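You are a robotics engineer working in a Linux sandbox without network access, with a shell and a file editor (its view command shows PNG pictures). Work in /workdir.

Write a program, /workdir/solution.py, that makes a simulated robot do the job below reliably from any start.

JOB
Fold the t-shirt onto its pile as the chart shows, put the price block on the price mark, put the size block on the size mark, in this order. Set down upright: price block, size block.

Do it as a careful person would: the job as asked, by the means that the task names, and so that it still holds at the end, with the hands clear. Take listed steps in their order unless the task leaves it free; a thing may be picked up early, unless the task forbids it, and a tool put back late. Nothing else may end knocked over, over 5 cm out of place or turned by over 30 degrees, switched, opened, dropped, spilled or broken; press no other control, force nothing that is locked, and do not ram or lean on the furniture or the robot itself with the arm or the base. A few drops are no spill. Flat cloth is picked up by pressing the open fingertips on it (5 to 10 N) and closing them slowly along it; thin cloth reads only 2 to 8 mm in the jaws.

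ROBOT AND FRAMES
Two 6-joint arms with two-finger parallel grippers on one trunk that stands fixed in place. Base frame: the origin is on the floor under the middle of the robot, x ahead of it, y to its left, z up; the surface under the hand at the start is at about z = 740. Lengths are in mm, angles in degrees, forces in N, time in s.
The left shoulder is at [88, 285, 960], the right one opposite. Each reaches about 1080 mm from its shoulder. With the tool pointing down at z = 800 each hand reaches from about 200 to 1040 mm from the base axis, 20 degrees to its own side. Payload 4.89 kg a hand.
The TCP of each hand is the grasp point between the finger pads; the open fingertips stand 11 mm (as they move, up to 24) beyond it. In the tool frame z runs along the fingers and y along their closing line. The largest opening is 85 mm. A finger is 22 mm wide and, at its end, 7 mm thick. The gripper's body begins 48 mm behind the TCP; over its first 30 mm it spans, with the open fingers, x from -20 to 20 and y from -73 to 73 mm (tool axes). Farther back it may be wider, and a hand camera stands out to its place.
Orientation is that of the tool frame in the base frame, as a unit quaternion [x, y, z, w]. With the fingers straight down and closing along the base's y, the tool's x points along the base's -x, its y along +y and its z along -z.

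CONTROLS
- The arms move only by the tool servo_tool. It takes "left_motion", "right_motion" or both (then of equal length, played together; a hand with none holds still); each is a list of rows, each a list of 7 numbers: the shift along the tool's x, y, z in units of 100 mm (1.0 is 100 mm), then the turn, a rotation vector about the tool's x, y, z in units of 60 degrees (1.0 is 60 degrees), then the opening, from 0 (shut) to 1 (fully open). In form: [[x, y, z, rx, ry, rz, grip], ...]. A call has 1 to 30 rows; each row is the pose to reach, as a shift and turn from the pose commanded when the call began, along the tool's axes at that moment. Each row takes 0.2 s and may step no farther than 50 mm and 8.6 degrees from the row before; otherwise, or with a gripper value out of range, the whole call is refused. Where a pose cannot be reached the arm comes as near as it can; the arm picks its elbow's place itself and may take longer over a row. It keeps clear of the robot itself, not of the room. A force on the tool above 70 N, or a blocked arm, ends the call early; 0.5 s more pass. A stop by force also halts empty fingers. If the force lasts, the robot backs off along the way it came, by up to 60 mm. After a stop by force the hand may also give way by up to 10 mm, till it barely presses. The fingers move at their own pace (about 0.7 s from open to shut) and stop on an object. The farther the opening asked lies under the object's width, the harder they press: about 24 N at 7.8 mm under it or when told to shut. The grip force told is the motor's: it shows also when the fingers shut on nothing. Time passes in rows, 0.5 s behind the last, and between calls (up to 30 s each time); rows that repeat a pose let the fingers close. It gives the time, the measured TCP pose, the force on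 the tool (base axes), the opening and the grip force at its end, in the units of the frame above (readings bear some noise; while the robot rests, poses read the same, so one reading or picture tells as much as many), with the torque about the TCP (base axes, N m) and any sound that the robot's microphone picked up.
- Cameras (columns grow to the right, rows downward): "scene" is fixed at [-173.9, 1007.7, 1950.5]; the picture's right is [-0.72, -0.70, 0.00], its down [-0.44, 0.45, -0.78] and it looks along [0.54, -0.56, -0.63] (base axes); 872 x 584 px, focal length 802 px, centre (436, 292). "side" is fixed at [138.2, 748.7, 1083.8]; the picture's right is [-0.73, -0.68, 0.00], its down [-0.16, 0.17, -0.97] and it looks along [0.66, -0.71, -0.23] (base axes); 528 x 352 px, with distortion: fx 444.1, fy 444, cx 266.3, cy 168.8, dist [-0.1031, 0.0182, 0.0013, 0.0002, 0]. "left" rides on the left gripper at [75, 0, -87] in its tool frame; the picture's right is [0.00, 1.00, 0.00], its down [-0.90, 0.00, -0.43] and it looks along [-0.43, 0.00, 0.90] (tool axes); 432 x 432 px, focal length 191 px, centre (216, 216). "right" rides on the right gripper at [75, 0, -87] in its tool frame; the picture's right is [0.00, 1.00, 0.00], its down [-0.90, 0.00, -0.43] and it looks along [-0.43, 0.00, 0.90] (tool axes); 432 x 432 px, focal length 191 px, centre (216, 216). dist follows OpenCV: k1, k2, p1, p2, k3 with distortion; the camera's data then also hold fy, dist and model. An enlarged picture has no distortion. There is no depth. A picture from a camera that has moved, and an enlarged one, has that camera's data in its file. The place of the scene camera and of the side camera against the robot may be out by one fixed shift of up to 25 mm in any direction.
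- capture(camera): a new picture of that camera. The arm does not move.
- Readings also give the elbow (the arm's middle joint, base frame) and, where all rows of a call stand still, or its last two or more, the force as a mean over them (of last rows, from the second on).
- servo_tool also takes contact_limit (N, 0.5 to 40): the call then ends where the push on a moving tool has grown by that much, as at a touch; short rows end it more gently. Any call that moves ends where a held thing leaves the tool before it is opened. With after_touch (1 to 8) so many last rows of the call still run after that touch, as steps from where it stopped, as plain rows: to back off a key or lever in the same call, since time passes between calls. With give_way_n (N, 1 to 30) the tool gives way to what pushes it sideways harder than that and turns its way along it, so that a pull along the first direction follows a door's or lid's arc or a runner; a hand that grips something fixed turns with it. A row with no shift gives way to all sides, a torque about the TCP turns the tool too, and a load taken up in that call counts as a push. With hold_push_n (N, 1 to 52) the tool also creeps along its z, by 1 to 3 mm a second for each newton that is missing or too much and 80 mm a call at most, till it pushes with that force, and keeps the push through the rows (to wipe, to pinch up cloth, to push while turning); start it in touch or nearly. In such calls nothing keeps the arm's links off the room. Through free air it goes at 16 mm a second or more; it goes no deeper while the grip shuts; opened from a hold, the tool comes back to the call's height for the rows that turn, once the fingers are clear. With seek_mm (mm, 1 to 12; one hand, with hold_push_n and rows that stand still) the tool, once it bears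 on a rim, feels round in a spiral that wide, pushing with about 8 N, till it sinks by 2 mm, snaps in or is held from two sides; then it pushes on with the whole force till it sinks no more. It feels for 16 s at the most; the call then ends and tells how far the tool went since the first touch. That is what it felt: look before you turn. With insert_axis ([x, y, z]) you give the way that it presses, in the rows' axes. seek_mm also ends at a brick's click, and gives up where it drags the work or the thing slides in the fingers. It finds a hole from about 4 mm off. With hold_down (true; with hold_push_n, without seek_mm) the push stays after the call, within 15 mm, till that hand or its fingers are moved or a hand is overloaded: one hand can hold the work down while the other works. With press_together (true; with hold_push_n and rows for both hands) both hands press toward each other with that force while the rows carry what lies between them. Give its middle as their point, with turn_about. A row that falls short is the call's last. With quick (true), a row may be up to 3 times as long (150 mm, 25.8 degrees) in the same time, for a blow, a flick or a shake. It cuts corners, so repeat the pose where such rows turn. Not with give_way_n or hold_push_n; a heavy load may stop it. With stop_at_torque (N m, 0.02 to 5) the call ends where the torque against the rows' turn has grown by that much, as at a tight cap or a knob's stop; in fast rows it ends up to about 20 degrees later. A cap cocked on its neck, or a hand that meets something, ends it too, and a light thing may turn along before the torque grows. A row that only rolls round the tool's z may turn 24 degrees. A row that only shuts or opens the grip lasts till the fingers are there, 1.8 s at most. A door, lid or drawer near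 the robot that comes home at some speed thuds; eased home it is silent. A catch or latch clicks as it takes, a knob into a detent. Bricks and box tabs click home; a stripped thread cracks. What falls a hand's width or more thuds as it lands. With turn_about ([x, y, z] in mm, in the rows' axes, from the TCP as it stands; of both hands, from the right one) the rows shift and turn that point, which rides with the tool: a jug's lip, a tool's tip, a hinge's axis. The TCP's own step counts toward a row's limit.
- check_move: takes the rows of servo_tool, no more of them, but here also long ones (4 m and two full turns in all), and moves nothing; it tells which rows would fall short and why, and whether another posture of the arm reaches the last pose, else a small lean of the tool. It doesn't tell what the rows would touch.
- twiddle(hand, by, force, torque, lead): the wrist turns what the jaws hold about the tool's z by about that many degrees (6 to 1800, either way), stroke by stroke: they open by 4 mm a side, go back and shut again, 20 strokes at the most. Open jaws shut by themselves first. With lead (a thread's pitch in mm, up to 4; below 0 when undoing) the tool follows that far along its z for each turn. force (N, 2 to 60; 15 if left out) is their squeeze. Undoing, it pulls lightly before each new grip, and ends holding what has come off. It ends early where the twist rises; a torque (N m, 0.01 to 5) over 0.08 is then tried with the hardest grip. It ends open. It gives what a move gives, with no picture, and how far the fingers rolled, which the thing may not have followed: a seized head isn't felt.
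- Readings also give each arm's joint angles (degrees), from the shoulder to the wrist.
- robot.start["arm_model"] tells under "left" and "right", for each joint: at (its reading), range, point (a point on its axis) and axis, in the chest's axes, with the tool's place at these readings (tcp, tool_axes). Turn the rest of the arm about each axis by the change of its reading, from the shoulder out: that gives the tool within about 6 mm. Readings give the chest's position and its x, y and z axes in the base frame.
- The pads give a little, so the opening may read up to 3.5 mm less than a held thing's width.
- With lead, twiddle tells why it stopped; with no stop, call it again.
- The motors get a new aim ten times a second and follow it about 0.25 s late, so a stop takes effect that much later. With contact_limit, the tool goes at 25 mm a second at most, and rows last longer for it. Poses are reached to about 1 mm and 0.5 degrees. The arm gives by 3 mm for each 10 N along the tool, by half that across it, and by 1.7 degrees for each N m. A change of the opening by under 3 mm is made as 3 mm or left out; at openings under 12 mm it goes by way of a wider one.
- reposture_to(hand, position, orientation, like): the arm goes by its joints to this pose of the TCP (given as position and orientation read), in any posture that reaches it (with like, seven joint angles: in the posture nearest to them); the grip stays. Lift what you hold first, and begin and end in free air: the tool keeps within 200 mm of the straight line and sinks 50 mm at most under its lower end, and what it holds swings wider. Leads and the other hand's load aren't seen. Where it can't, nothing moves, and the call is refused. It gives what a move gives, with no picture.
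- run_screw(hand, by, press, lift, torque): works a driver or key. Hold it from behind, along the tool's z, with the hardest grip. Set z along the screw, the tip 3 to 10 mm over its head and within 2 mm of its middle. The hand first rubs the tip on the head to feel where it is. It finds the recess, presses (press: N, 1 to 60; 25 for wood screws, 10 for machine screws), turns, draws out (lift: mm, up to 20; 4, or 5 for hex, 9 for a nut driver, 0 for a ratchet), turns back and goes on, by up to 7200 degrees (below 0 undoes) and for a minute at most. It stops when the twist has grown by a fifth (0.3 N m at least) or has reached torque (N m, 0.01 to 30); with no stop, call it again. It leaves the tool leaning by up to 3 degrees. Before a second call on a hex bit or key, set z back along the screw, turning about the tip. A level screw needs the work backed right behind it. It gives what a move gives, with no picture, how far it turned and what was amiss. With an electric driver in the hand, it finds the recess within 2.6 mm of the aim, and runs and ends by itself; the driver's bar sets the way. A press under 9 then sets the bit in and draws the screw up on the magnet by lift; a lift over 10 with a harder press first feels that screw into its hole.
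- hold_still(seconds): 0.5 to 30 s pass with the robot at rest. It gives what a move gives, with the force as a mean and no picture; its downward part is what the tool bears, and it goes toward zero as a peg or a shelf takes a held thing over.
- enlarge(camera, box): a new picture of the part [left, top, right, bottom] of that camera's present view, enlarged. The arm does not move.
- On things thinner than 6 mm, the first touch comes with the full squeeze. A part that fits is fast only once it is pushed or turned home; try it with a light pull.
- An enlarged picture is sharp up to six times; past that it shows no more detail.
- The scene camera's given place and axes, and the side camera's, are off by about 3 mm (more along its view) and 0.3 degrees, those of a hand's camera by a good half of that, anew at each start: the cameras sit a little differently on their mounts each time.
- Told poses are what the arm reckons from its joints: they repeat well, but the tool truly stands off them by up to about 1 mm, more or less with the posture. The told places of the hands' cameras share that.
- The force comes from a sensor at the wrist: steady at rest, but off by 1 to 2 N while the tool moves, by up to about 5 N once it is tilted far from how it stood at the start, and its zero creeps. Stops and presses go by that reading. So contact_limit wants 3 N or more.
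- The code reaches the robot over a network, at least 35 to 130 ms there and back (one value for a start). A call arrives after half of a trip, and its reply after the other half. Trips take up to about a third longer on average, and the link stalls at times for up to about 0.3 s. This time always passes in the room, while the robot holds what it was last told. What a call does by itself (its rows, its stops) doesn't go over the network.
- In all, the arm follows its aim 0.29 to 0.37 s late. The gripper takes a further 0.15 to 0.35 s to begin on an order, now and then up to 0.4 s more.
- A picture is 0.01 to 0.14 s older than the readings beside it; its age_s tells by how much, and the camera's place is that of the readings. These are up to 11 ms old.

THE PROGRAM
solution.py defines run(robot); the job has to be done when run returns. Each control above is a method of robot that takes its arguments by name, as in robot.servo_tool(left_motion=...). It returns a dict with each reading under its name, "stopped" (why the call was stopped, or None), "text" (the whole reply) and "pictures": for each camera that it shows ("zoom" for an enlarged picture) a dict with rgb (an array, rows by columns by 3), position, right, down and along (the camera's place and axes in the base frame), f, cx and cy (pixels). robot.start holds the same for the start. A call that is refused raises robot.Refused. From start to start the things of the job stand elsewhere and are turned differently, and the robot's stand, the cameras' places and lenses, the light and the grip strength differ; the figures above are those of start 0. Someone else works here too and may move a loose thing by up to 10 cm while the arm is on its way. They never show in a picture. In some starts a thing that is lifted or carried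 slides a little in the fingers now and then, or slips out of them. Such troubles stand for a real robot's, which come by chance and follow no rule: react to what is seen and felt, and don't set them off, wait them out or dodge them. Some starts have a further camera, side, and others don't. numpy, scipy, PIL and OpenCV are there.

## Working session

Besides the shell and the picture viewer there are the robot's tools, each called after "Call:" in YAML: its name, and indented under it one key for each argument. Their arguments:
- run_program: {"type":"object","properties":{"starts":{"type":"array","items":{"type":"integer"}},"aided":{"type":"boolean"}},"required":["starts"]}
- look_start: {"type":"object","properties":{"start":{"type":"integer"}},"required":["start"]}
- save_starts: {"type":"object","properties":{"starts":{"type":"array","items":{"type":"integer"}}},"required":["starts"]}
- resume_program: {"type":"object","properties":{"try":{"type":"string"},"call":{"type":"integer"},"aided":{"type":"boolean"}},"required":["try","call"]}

Start 0 reads:
clock: 0.0
left_position: [624.7, 401.9, 1010.9]
left_orientation: [0.0, 1.0, 0.0, 0.0]
left_contact_force: [0.0, 0.0, 0.0]
left_moment: [0.0, 0.0, 0.0]
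left_grip_width: 85.2
left_finger_force: 0.0
left_joint angles: [-11.9, 10.5, 0.0, 98.2, 108.6, 89.9, -11.9]
left_elbow: [137.0, 429.1, 1378.0]
right_position: [582.5, -173.9, 1022.8]
right_orientation: [0.0, 1.0, 0.0, 0.0]
right_contact_force: [0.0, 0.0, 0.0]
right_moment: [0.0, 0.0, 0.0]
right_grip_width: 85.2
right_finger_force: 0.0
right_joint angles: [11.8, 11.7, 0.0, 94.8, 106.5, 90.0, 11.8]
right_elbow: [143.0, -396.1, 1376.0]
chest position: [0.0, -0.1, 960.1]
chest axes: [[1.0, -0.0004, 0.0], [0.0004, 1.0, 0.0], [0.0, 0.0, 1.0]]
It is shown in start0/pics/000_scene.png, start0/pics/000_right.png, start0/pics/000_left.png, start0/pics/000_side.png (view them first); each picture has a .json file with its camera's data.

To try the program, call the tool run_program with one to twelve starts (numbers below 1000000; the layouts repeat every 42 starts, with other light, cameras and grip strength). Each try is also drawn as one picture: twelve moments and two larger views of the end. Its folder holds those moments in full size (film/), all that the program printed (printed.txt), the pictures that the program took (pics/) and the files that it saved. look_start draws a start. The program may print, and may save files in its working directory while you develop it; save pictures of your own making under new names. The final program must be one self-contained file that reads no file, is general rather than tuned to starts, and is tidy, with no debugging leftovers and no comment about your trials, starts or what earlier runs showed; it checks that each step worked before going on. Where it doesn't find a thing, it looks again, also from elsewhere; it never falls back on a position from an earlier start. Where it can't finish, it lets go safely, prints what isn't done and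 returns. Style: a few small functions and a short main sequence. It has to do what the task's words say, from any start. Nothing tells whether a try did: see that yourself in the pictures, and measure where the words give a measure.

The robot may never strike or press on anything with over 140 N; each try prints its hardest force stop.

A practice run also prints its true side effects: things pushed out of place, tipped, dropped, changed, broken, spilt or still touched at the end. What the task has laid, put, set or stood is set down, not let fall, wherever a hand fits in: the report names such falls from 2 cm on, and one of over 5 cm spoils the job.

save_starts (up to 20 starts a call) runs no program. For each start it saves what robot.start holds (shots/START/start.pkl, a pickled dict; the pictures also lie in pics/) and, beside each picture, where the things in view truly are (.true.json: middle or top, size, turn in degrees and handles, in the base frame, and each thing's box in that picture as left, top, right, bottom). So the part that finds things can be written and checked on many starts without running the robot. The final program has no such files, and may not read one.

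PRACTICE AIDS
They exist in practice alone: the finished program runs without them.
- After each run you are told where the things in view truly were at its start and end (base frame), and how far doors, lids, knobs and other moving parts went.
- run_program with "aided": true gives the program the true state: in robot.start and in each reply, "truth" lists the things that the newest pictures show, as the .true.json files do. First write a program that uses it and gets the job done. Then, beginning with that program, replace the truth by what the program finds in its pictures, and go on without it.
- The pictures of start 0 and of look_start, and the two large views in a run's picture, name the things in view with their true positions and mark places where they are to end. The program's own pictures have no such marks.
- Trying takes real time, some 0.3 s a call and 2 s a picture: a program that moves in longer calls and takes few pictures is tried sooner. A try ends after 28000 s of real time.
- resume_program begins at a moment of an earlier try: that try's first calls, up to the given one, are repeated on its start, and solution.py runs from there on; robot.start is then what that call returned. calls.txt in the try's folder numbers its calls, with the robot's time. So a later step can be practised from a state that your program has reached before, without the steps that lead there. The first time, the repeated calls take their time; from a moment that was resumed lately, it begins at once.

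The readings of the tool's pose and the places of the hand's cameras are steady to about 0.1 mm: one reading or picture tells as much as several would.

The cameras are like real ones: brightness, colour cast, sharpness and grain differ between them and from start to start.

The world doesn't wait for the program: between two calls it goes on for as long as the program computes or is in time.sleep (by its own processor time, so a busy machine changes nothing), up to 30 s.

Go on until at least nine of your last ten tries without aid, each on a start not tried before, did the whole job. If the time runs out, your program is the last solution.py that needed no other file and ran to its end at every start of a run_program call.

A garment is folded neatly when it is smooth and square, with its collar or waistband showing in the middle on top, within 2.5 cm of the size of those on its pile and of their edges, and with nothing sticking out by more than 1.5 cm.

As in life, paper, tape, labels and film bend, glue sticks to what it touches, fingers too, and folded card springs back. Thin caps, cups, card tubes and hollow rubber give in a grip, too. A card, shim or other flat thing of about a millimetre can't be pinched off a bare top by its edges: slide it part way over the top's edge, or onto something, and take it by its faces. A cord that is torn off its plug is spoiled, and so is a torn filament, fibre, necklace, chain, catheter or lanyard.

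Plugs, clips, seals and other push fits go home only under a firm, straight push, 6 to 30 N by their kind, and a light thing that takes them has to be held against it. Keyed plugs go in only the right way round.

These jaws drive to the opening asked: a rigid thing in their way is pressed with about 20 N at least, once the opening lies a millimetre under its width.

```bash
cd /workdir; ls -laR . | head -60; for f in start0/pics/*.json; do echo $f; cat $f; echo; done; nproc; free -g; python3 -V; pip list 2>/dev/null
```

```text
.:
total 16
drwxr-xr-x  4 agent agent 4096 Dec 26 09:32 .
drwxr-xr-x 22 root  root  4096 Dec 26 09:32 ..
drwxr-xr-x  2 agent agent 4096 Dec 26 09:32 pics
drwxr-xr-x  3 agent agent 4096 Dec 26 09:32 start0

./pics:
total 8
drwxr-xr-x 2 agent agent 4096 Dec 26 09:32 .
drwxr-xr-x 4 agent agent 4096 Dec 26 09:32 ..

./start0:
total 12
drwxr-xr-x 3 agent agent 4096 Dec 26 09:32 .
drwxr-xr-x 4 agent agent 4096 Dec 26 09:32 ..
drwxr-xr-x 2 agent agent 4096 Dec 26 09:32 pics

./start0/pics:
total 1424
drwxr-xr-x 2 agent agent   4096 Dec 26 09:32 .
drwxr-xr-x 3 agent agent   4096 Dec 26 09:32 ..
-rw-r--r-- 1 agent agent    194 Jan  1  1970 000_left.json
-rw-r--r-- 1 agent agent 266750 Jan  1  1970 000_left.png
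-rw-r--r-- 1 agent agent    192 Jan  1  1970 000_right.json
-rw-r--r-- 1 agent agent 271700 Jan  1  1970 000_right.png
-rw-r--r-- 1 agent agent    198 Jan  1  1970 000_scene.json
-rw-r--r-- 1 agent agent 640105 Jan  1  1970 000_scene.png
-rw-r--r-- 1 agent agent    271 Jan  1  1970 000_side.json
-rw-r--r-- 1 agent agent 243286 Jan  1  1970 000_side.png
start0/pics/000_left.json
{"position": [549.5, 402.3, 1097.5], "right": [0.0007, 1.0, -0.0009], "down": [0.9026, -0.0003, 0.4303], "along": [0.4303, -0.001, -0.9026], "f": 190.9, "cx": 216.0, "cy": 216.0, "age_s": 0.043}
start0/pics/000_right.json
{"position": [509.0, -174.1, 1110.7], "right": [0.0016, 1.0, 0.0009], "down": [0.903, -0.0018, 0.4295], "along": [0.4295, 0.0001, -0.903], "f": 190.9, "cx": 216.0, "cy": 216.0, "age_s": 0.035}
start0/pics/000_scene.json
{"position": [-173.9, 1007.7, 1950.5], "right": [-0.716, -0.6981, 0.0], "down": [-0.4379, 0.4491, -0.7788], "along": [0.5437, -0.5576, -0.6273], "f": 802.3, "cx": 436.0, "cy": 292.0, "age_s": 0.064}
start0/pics/000_side.json
{"position": [138.2, 748.7, 1083.8], "right": [-0.7332, -0.68, 0.0], "down": [-0.1597, 0.1722, -0.972], "along": [0.661, -0.7127, -0.2348], "f": 444.1, "cx": 266.3, "cy": 168.8, "fy": 444.0, "dist": [-0.1031, 0.0182, 0.0013, 0.0002, 0], "model": "radial", "age_s": 0.074}
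2
               total        used        free      shared  buff/cache   available
Mem:               3           0           3           0           0           3
Swap:              0           0           0
Python 3.13.15
```

View /workdir/start0/pics/000_scene.png

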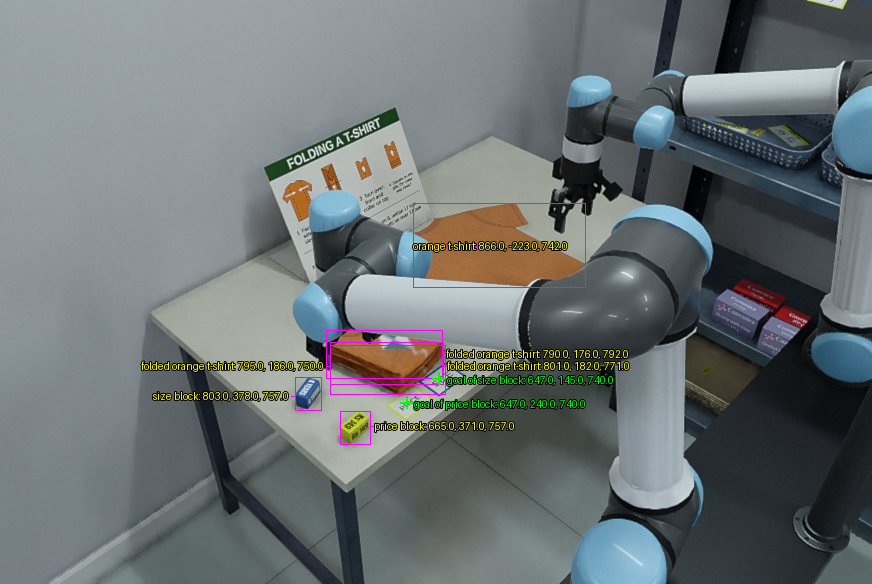

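View /workdir/start0/pics/000_right.png

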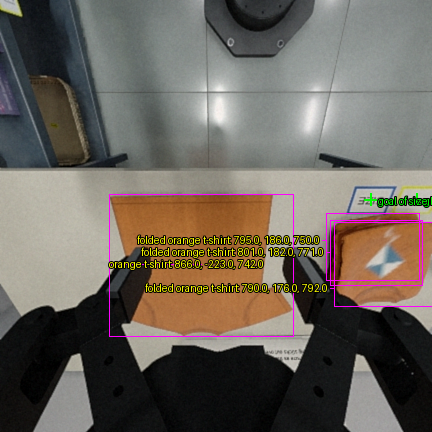

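View /workdir/start0/pics/000_left.png

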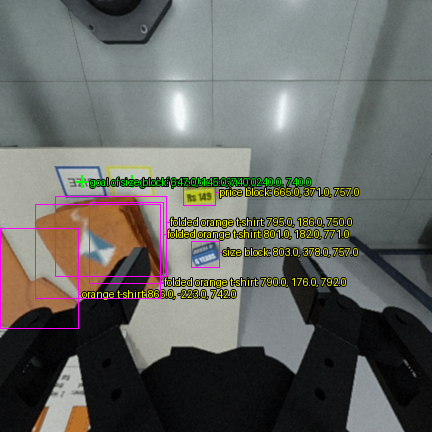

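View /workdir/start0/pics/000_side.png

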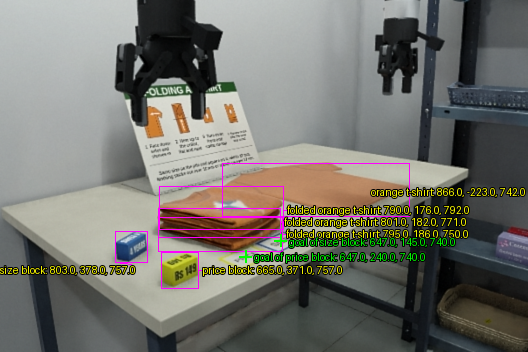

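Call:
save_starts:
  starts: [0,1,2,3,4,5,6,7,8,9,10,11,12,13,14,15,16,17,18,19]

```text
shots/0: start.pkl, pics/000_scene.true.json, pics/000_right.true.json, pics/000_left.true.json, pics/000_side.true.json
shots/1: start.pkl, pics/000_scene.true.json, pics/000_right.true.json, pics/000_left.true.json, pics/000_side.true.json
shots/2: start.pkl, pics/000_scene.true.json, pics/000_right.true.json, pics/000_left.true.json, pics/000_side.true.json
shots/3: start.pkl, pics/000_scene.true.json, pics/000_right.true.json, pics/000_left.true.json, pics/000_side.true.json
shots/4: start.pkl, pics/000_scene.true.json, pics/000_right.true.json, pics/000_left.true.json, pics/000_side.true.json
shots/5: start.pkl, pics/000_scene.true.json, pics/000_right.true.json, pics/000_left.true.json, pics/000_side.true.json
shots/6: start.pkl, pics/000_scene.true.json, pics/000_right.true.json, pics/000_left.true.json, pics/000_side.true.json
shots/7: start.pkl, pics/000_scene.true.json, pics/000_right.true.json, pics/000_left.true.json, pics/000_side.true.json
shots/8: start.pkl, pics/000_scene.true.json, pics/000_right.true.json, pics/000_left.true.json, pics/000_side.true.json
shots/9: start.pkl, pics/000_scene.true.json, pics/000_right.true.json, pics/000_left.true.json, pics/000_side.true.json
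shots/10: start.pkl, pics/000_scene.true.json, pics/000_right.true.json, pics/000_left.true.json, pics/000_side.true.json
shots/11: start.pkl, pics/000_scene.true.json, pics/000_right.true.json, pics/000_left.true.json, pics/000_side.true.json
shots/12: start.pkl, pics/000_scene.true.json, pics/000_right.true.json, pics/000_left.true.json, pics/000_side.true.json
shots/13: start.pkl, pics/000_scene.true.json, pics/000_right.true.json, pics/000_left.true.json, pics/000_side.true.json
shots/14: start.pkl, pics/000_scene.true.json, pics/000_right.true.json, pics/000_left.true.json, pics/000_side.true.json
shots/15: start.pkl, pics/000_scene.true.json, pics/000_right.true.json, pics/000_left.true.json, pics/000_side.true.json
shots/16: start.pkl, pics/000_scene.true.json, pics/000_right.true.json, pics/000_left.true.json, pics/000_side.true.json
shots/17: start.pkl, pics/000_scene.true.json, pics/000_right.true.json, pics/000_left.true.json, pics/000_side.true.json
shots/18: start.pkl, pics/000_scene.true.json, pics/000_right.true.json, pics/000_left.true.json, pics/000_side.true.json
shots/19: start.pkl, pics/000_scene.true.json, pics/000_right.true.json, pics/000_left.true.json, pics/000_side.true.json
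```

```bash
cd /workdir; cat > solution.py <<'E'
import numpy as np
def run(robot):
    s=robot.start
    for k,v in s.items():
        if k!='pictures': print(k, v)
    r=robot.enlarge(camera='side', box=[115,70,275,200])
    print(r['text'])
    r=robot.enlarge(camera='scene', box=[255,100,445,290])
    print(r['text'])
    r=robot.enlarge(camera='scene', box=[285,320,475,460])
    print(r['text'])
    r=robot.enlarge(camera='right', box=[100,170,310,380])
    print(r['text'])
    r=robot.enlarge(camera='left', box=[20,150,240,370])
    print(r['text'])
E
```

```text
(no output)
```

Call:
run_program:
  starts: [0]
  aided: true

```text
start 0: the program ran to its end; ended at 0 s after 5 calls; force stops 0; side effects: none; picture: runs/002_start0/film.png
truly, at the start (base frame, mm): orange t-shirt middle [866.0, -223.0, 742.0], its own corners (two of the hem, then the upper outer ends) [[636.0, -393.0, 742.0], [633.0, -60.0, 742.0], [978.0, 30.0, 743.0], [984.0, -474.0, 743.0]], the middle of its top edge [1069.0, -221.0, 742.0], 100% lying open; price block middle [665.0, 371.0, 757.0], turned 94.0 degrees; price mark top [647.0, 240.0, 740.0], turned -90.0 degrees; size block middle [803.0, 378.0, 757.0], turned 112.0 degrees; size mark top [647.0, 145.0, 740.0], turned -90.0 degrees; folded orange t-shirt middle [790.0, 176.0, 792.0], turned -79.0 degrees; folded orange t-shirt middle [801.0, 182.0, 771.0], turned -78.0 degrees; folded orange t-shirt middle [795.0, 186.0, 750.0], turned -80.0 degrees
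truly, at the end (base frame, mm): orange t-shirt middle [866.0, -223.0, 742.0], its own corners (two of the hem, then the upper outer ends) [[636.0, -393.0, 742.0], [633.0, -60.0, 742.0], [978.0, 30.0, 743.0], [984.0, -474.0, 743.0]], the middle of its top edge [1069.0, -221.0, 742.0], 100% lying open; price block middle [665.0, 371.0, 757.0], turned 94.0 degrees; price mark top [647.0, 240.0, 740.0], turned -90.0 degrees; size block middle [803.0, 378.0, 757.0], turned 112.0 degrees; size mark top [647.0, 145.0, 740.0], turned -90.0 degrees; folded orange t-shirt middle [790.0, 176.0, 792.0], turned -79.0 degrees; folded orange t-shirt middle [801.0, 182.0, 771.0], turned -78.0 degrees; folded orange t-shirt middle [795.0, 186.0, 750.0], turned -80.0 degrees
': [55.0, 28.0, 34.0], 'yaw': 94.0, 'tilt': 0, 'foot_top_z': [740.0, 774.0]}, {'name': 'price mark', 'top': [647.0, 240.0, 740.0], 'size': [84.0, 62.0], 'yaw': -90.0}, {'name': 'size block', 'centre': [803.0, 378.0, 757.0], 'size': [55.0, 28.0, 34.0], 'yaw': 112.0, 'tilt': 0, 'foot_top_z': [740.0, 774.0]}, {'name': 'size mark', 'top': [647.0, 145.0, 740.0], 'size': [84.0, 62.0], 'yaw': -90.0}, {'name': 'folded orange t-shirt', 'centre': [790.0, 176.0, 792.0], 'size': [189.0, 229.0, 21.0], 'yaw': -79.0, 'tilt': 0, 'foot_top_z': [782.0, 802.0]}, {'name': 'folded orange t-shirt', 'centre': [801.0, 182.0, 771.0], 'size': [189.0, 229.0, 21.0], 'yaw': -78.0, 'tilt': 0, 'foot_top_z': [758.0, 783.0]}, {'name': 'folded orange t-shirt', 'centre': [795.0, 186.0, 750.0], 'size': [189.0, 229.0, 21.0], 'yaw': -80.0, 'tilt': 0, 'foot_top_z': [738.0, 762.0]}]
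arm_model {'left': {'at': [-11.93, 10.45, 0.0, 98.15, 108.63, 89.95, -11.91], 'range': [[-170.0, 170.0], [-95.0, 112.0], [0.0, 0.0], [2.0, 164.0], [-66.0, 273.0], [-170.0, 170.0], [-175.0, 175.0]], 'point': [[60.0, 420.0, 0.0], [88.5, 285.0, 0.0], [88.5, 285.0, 0.0], [136.9, 429.1, 417.9], [500.4, 505.9, 292.9], [526.6, 381.6, 292.9], [624.5, 402.2, 192.9]], 'axis': [[0.0, 0.0, -1.0], [-0.2067, 0.9784, 0.0], [0.0, 0.0, 0.0], [-0.2067, 0.9784, 0.0], [0.2067, -0.9784, 0.0], [0.9784, 0.2067, 0.0004], [-0.0006, 0.0009, 1.0]], 'slides': [False, False, False, False, False, False, False], 'tcp': [624.6, 402.1, 50.9], 'tool_axes': [[-1.0, -0.0003, -0.0006], [-0.0003, 1.0, -0.0009], [0.0006, -0.0009, -1.0]]}, 'right': {'at': [11.84, 11.69, 0.0, 94.82, 106.47, 89.96, 11.85], 'range': [[-170.0, 170.0], [-95.0, 112.0], [0.0, 0.0], [2.0, 164.0], [-66.0, 273.0], [-170.0, 170.0], [-175.0, 175.0]], 'point': [[60.0, -420.0, 0.0], [31.7, -284.9, 0.0], [31.7, -284.9, 0.0], [142.9, -395.5, 416.2], [510.7, -318.4, 304.8], [484.7, -194.1, 304.8], [582.5, -173.5, 204.7]], 'axis': [[0.0, 0.0, 1.0], [-0.2051, 0.9787, 0.0], [0.0, 0.0, 0.0], [-0.2051, 0.9787, 0.0], [0.2051, -0.9787, 0.0], [-0.9787, -0.2051, 0.0006], [-0.0007, 0.0005, -1.0]], 'slides': [False, False, False, False, False, False, False], 'tcp': [582.3, -173.5, 62.7], 'tool_axes': [[-1.0, 0.0002, 0.0007], [0.0002, 1.0, 0.0005], [-0.0007, 0.0005, -1.0]]}}
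2.68 times; it has an f, cx and cy of its own
3.07 times; it has an f, cx and cy of its own
4.17 times; it has an f, cx and cy of its own
2.06 times; it has an f, cx and cy of its own
1.96 times; it has an f, cx and cy of its own
```

```bash
cd /workdir; ls -R runs/002_start0; cat runs/002_start0/printed.txt | cut -c1-2500; cat runs/002_start0/calls.txt; cat shots/0/pics/000_scene.true.json
```

```text
runs/002_start0:
calls.txt
film
film.png
pics
printed.txt
solution.py

runs/002_start0/film:
00_0s.png
01_0s.png
02_0s.png
03_0s.png
04_0s.png
05_0s.png
06_0s.png
07_0s.png
08_0s.png
09_0s.png
10_0s.png
11_0s.png

runs/002_start0/pics:
000_left.json
000_left.png
000_right.json
000_right.png
000_scene.json
000_scene.png
000_side.json
000_side.png
001_zoom.json
001_zoom.png
002_zoom.json
002_zoom.png
003_zoom.json
003_zoom.png
004_zoom.json
004_zoom.png
005_zoom.json
005_zoom.png
stopped None
text clock: 0.0
left_position: [624.7, 401.9, 1010.9]
left_orientation: [0.0, 1.0, 0.0, 0.0]
left_contact_force: [0.0, 0.0, 0.0]
left_moment: [0.0, 0.0, 0.0]
left_grip_width: 85.2
left_finger_force: 0.0
left_joint angles: [-11.9, 10.5, 0.0, 98.2, 108.6, 89.9, -11.9]
left_elbow: [137.0, 429.1, 1378.0]
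right_position: [582.5, -173.9, 1022.8]
right_orientation: [0.0, 1.0, 0.0, 0.0]
right_contact_force: [0.0, 0.0, 0.0]
right_moment: [0.0, 0.0, 0.0]
right_grip_width: 85.2
right_finger_force: 0.0
right_joint angles: [11.8, 11.7, 0.0, 94.8, 106.5, 90.0, 11.8]
right_elbow: [143.0, -396.1, 1376.0]
chest position: [0.0, -0.1, 960.1]
chest axes: [[1.0, -0.0004, 0.0], [0.0004, 1.0, 0.0], [0.0, 0.0, 1.0]]
clock 0.0
left_position [624.7, 401.9, 1010.9]
left_orientation [0.0, 1.0, 0.0, 0.0]
left_contact_force [0.0, 0.0, 0.0]
left_moment [0.0, 0.0, 0.0]
left_grip_width 85.2
left_finger_force 0.0
left_joint angles [-11.9, 10.5, 0.0, 98.2, 108.6, 89.9, -11.9]
left_elbow [137.0, 429.1, 1378.0]
right_position [582.5, -173.9, 1022.8]
right_orientation [0.0, 1.0, 0.0, 0.0]
right_contact_force [0.0, 0.0, 0.0]
right_moment [0.0, 0.0, 0.0]
right_grip_width 85.2
right_finger_force 0.0
right_joint angles [11.8, 11.7, 0.0, 94.8, 106.5, 90.0, 11.8]
right_elbow [143.0, -396.1, 1376.0]
chest position [0.0, -0.1, 960.1]
chest axes [[1.0, -0.0004, 0.0], [0.0004, 1.0, 0.0], [0.0, 0.0, 1.0]]
truth [{'name': 'orange t-shirt', 'centre': [866.0, -223.0, 742.0], 'corners': [[636.0, -393.0, 742.0], [984.0, -474.0, 743.0], [978.0, 30.0, 743.0], [633.0, -60.0, 742.0]], 'top_z': 748.0, 'own_corners': [[636.0, -393.0, 742.0], [633.0, -60.0, 742.0], [978.0, 30.0, 743.0], [984.0, -474.0, 743.0]], 'lies_open': 1.0, 'neck': [1069.0, -221.0, 742.0]}, {'name': 'price block', 'centre': [665.0, 371.0, 757.0], 'size': [55.0, 28.0, 34.0], 'yaw': 94.0, 'tilt': 0, 'foot_top_z': [740.0, 774.0]}, {'name': 'price mark', 'top': [647.0, 240.0, 740.0], 'size': [84.0, 62.0], 'yaw': -90.0}, {'name': 'size block', 'centre': [803.0, 378.0, 757.0], 'size': [55.0, 28.0, 34.0], 'yaw': 112.0, 'tilt': 0, 'foot_top_z': [740.0, 774.0]}, {'name':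 'size mark', 'top': [647.0, 145.0, 740.0], 'size': [84.0, 62.0], 'yaw': -90.0}, {'name': 'folded orange t-shirt', 'centre': [790.0, 176.0, 792.0], 'size': [189.0, 229.0, 21.0], 'yaw': -79.0, 'tilt': 0, 'foot_top_z': [782.0, 802.0]}, {'name': 'folded orange t-shirt', 'centre': [801.0, 182.0, 771.0], 'size': [189.0, 229.0, 21.0], 'yaw': -78.0, 'tilt': 0, 'foot_top_z': [758.0, 783.0]}, {'name': 'folded orange t-shirt', 'centre': [795.0, 186.0, 750.0], 'size': [189.0, 229.0, 21.0], 'yaw': -80.0, 'tilt': 0, 'foot_top_z': [738.0, 762.0]}]
arm_model {'left': {'at': [-11.93, 10.45, 0.0, 98.15, 108.63, 89.95, -11.91], 'range': [[-170.0, 170.0], [-95.0, 112.0], [0.0, 0.0], [2.0, 164.0], [-66.0, 273.0], [-170.0, 170.0], [-175.0, 175.0]], 'point': [[60.0, 420.0, 0.0], [88.5, 285.0, 0.0], [88.5, 285.0, 0.0], [136.9, 429.1, 417.9], [500.4, 505.9, 292.9], [526.6, 381.6, 292.9], [624.5, 402.2, 192.9]], 'axis': [[0.0, 0.0, -1.0], [-0.2067, 0.9784, 0.0], [0.0, 0.0, 0.0], [-0.2067, 0.9784, 0.0], [0.2067, -0.9784, 0.0], [0.9784, 0.2067, 0.0004], [-0.0006, 0.0009, 1.0]], 'slides': [False, False, False, False, False, False, False], 'tcp': [624.6, 402.1, 50.9], 'tool_axes': [[-1.0, -0.0003, -0.0006], [-0.0003, 1.0, -0.0009], [0.0006, -0.0009, -1.0]]}, 'right': {'at': [11.84, 11.69, 0.0, 94.82, 106.47, 89.96, 11.85], 'range': [[-170.0, 170.0], [-95.0, 112.0], [0.0, 0.0], [2.0, 164.0], [-66.0, 273.0], [-170.0, 170.0], [-175.0, 175.0]], 'point': [[60.0, -420.0, 0.0], [31.7, -284.9, 0.0], [31.7, -284.9, 0.0], [142.9, -395.5, 416.2], [510.7, -318.4, 304.8], [484.7, -194.1, 304.8], [582.5, -173.5, 204.7]], 'axis': [[0.0, 0.0, 1.0], [-0.2051, 0.9787, 0.0], [0.0, 0.0, 0.0], [-0.2051, 0.9787, 0.0], [0.2051, -0.9787, 0.0], [-0.9787, -0.2051, 0.0006], [-0.0007, 0.0005, -1.0]], 'slides': [False, False, False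, False, False, False, False], 'tcp': [582.3, -173.5, 62.7], 'tool_axes': [[-1.0, 0.0002, 0.0007], [0.0002, 1.0, 0.0005], [-0.0007, 0.0005, -1.0]]}}
2.68 times; it has an f, cx and cy of its own
3.07 times; it has an f, cx and cy of its own
4.17 times; it has an f, cx and cy of its own
2.06 times; it has an f, cx and cy of its own
1.96 times; it has an f, cx and cy of its own
1 0.1 s enlarge
2 0.1 s enlarge
3 0.2 s enlarge
4 0.3 s enlarge
5 0.4 s enlarge
{"time_s": 0.0, "things": [{"name": "orange t-shirt", "centre": [866.0, -223.0, 742.0], "corners": [[636.0, -393.0, 742.0], [984.0, -474.0, 743.0], [978.0, 30.0, 743.0], [633.0, -60.0, 742.0]], "top_z": 748.0, "own_corners": [[636.0, -393.0, 742.0], [633.0, -60.0, 742.0], [978.0, 30.0, 743.0], [984.0, -474.0, 743.0]], "lies_open": 1.0, "neck": [1069.0, -221.0, 742.0], "box": [413, 203, 585, 287]}, {"name": "price block", "centre": [665.0, 371.0, 757.0], "size": [55.0, 28.0, 34.0], "yaw": 94.0, "tilt": 0, "foot_top_z": [740.0, 774.0], "box": [340, 411, 370, 444]}, {"name": "price mark", "top": [647.0, 240.0, 740.0], "size": [84.0, 62.0], "yaw": -90.0}, {"name": "size block", "centre": [803.0, 378.0, 757.0], "size": [55.0, 28.0, 34.0], "yaw": 112.0, "tilt": 0, "foot_top_z": [740.0, 774.0], "box": [295, 377, 321, 410]}, {"name": "size mark", "top": [647.0, 145.0, 740.0], "size": [84.0, 62.0], "yaw": -90.0}, {"name": "folded orange t-shirt", "centre": [790.0, 176.0, 792.0], "size": [189.0, 229.0, 21.0], "yaw": -79.0, "tilt": 0, "foot_top_z": [782.0, 802.0], "box": [326, 330, 442, 378]}, {"name": "folded orange t-shirt", "centre": [801.0, 182.0, 771.0], "size": [189.0, 229.0, 21.0], "yaw": -78.0, "tilt": 0, "foot_top_z": [758.0, 783.0], "box": [330, 342, 443, 384]}, {"name": "folded orange t-shirt", "centre": [795.0, 186.0, 750.0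], "size": [189.0, 229.0, 21.0], "yaw": -80.0, "tilt": 0, "foot_top_z": [738.0, 762.0], "box": [330, 345, 445, 394]}]}
```

Call:
save_starts:
  starts: [20,21,22,23,24,25]

```text
shots/20: start.pkl, pics/000_scene.true.json, pics/000_right.true.json, pics/000_left.true.json, pics/000_side.true.json
shots/21: start.pkl, pics/000_scene.true.json, pics/000_right.true.json, pics/000_left.true.json, pics/000_side.true.json
shots/22: start.pkl, pics/000_scene.true.json, pics/000_right.true.json, pics/000_left.true.json, pics/000_side.true.json
shots/23: start.pkl, pics/000_scene.true.json, pics/000_right.true.json, pics/000_left.true.json, pics/000_side.true.json
shots/24: start.pkl, pics/000_scene.true.json, pics/000_right.true.json, pics/000_left.true.json, pics/000_side.true.json
shots/25: start.pkl, pics/000_scene.true.json, pics/000_right.true.json, pics/000_left.true.json, pics/000_side.true.json
```

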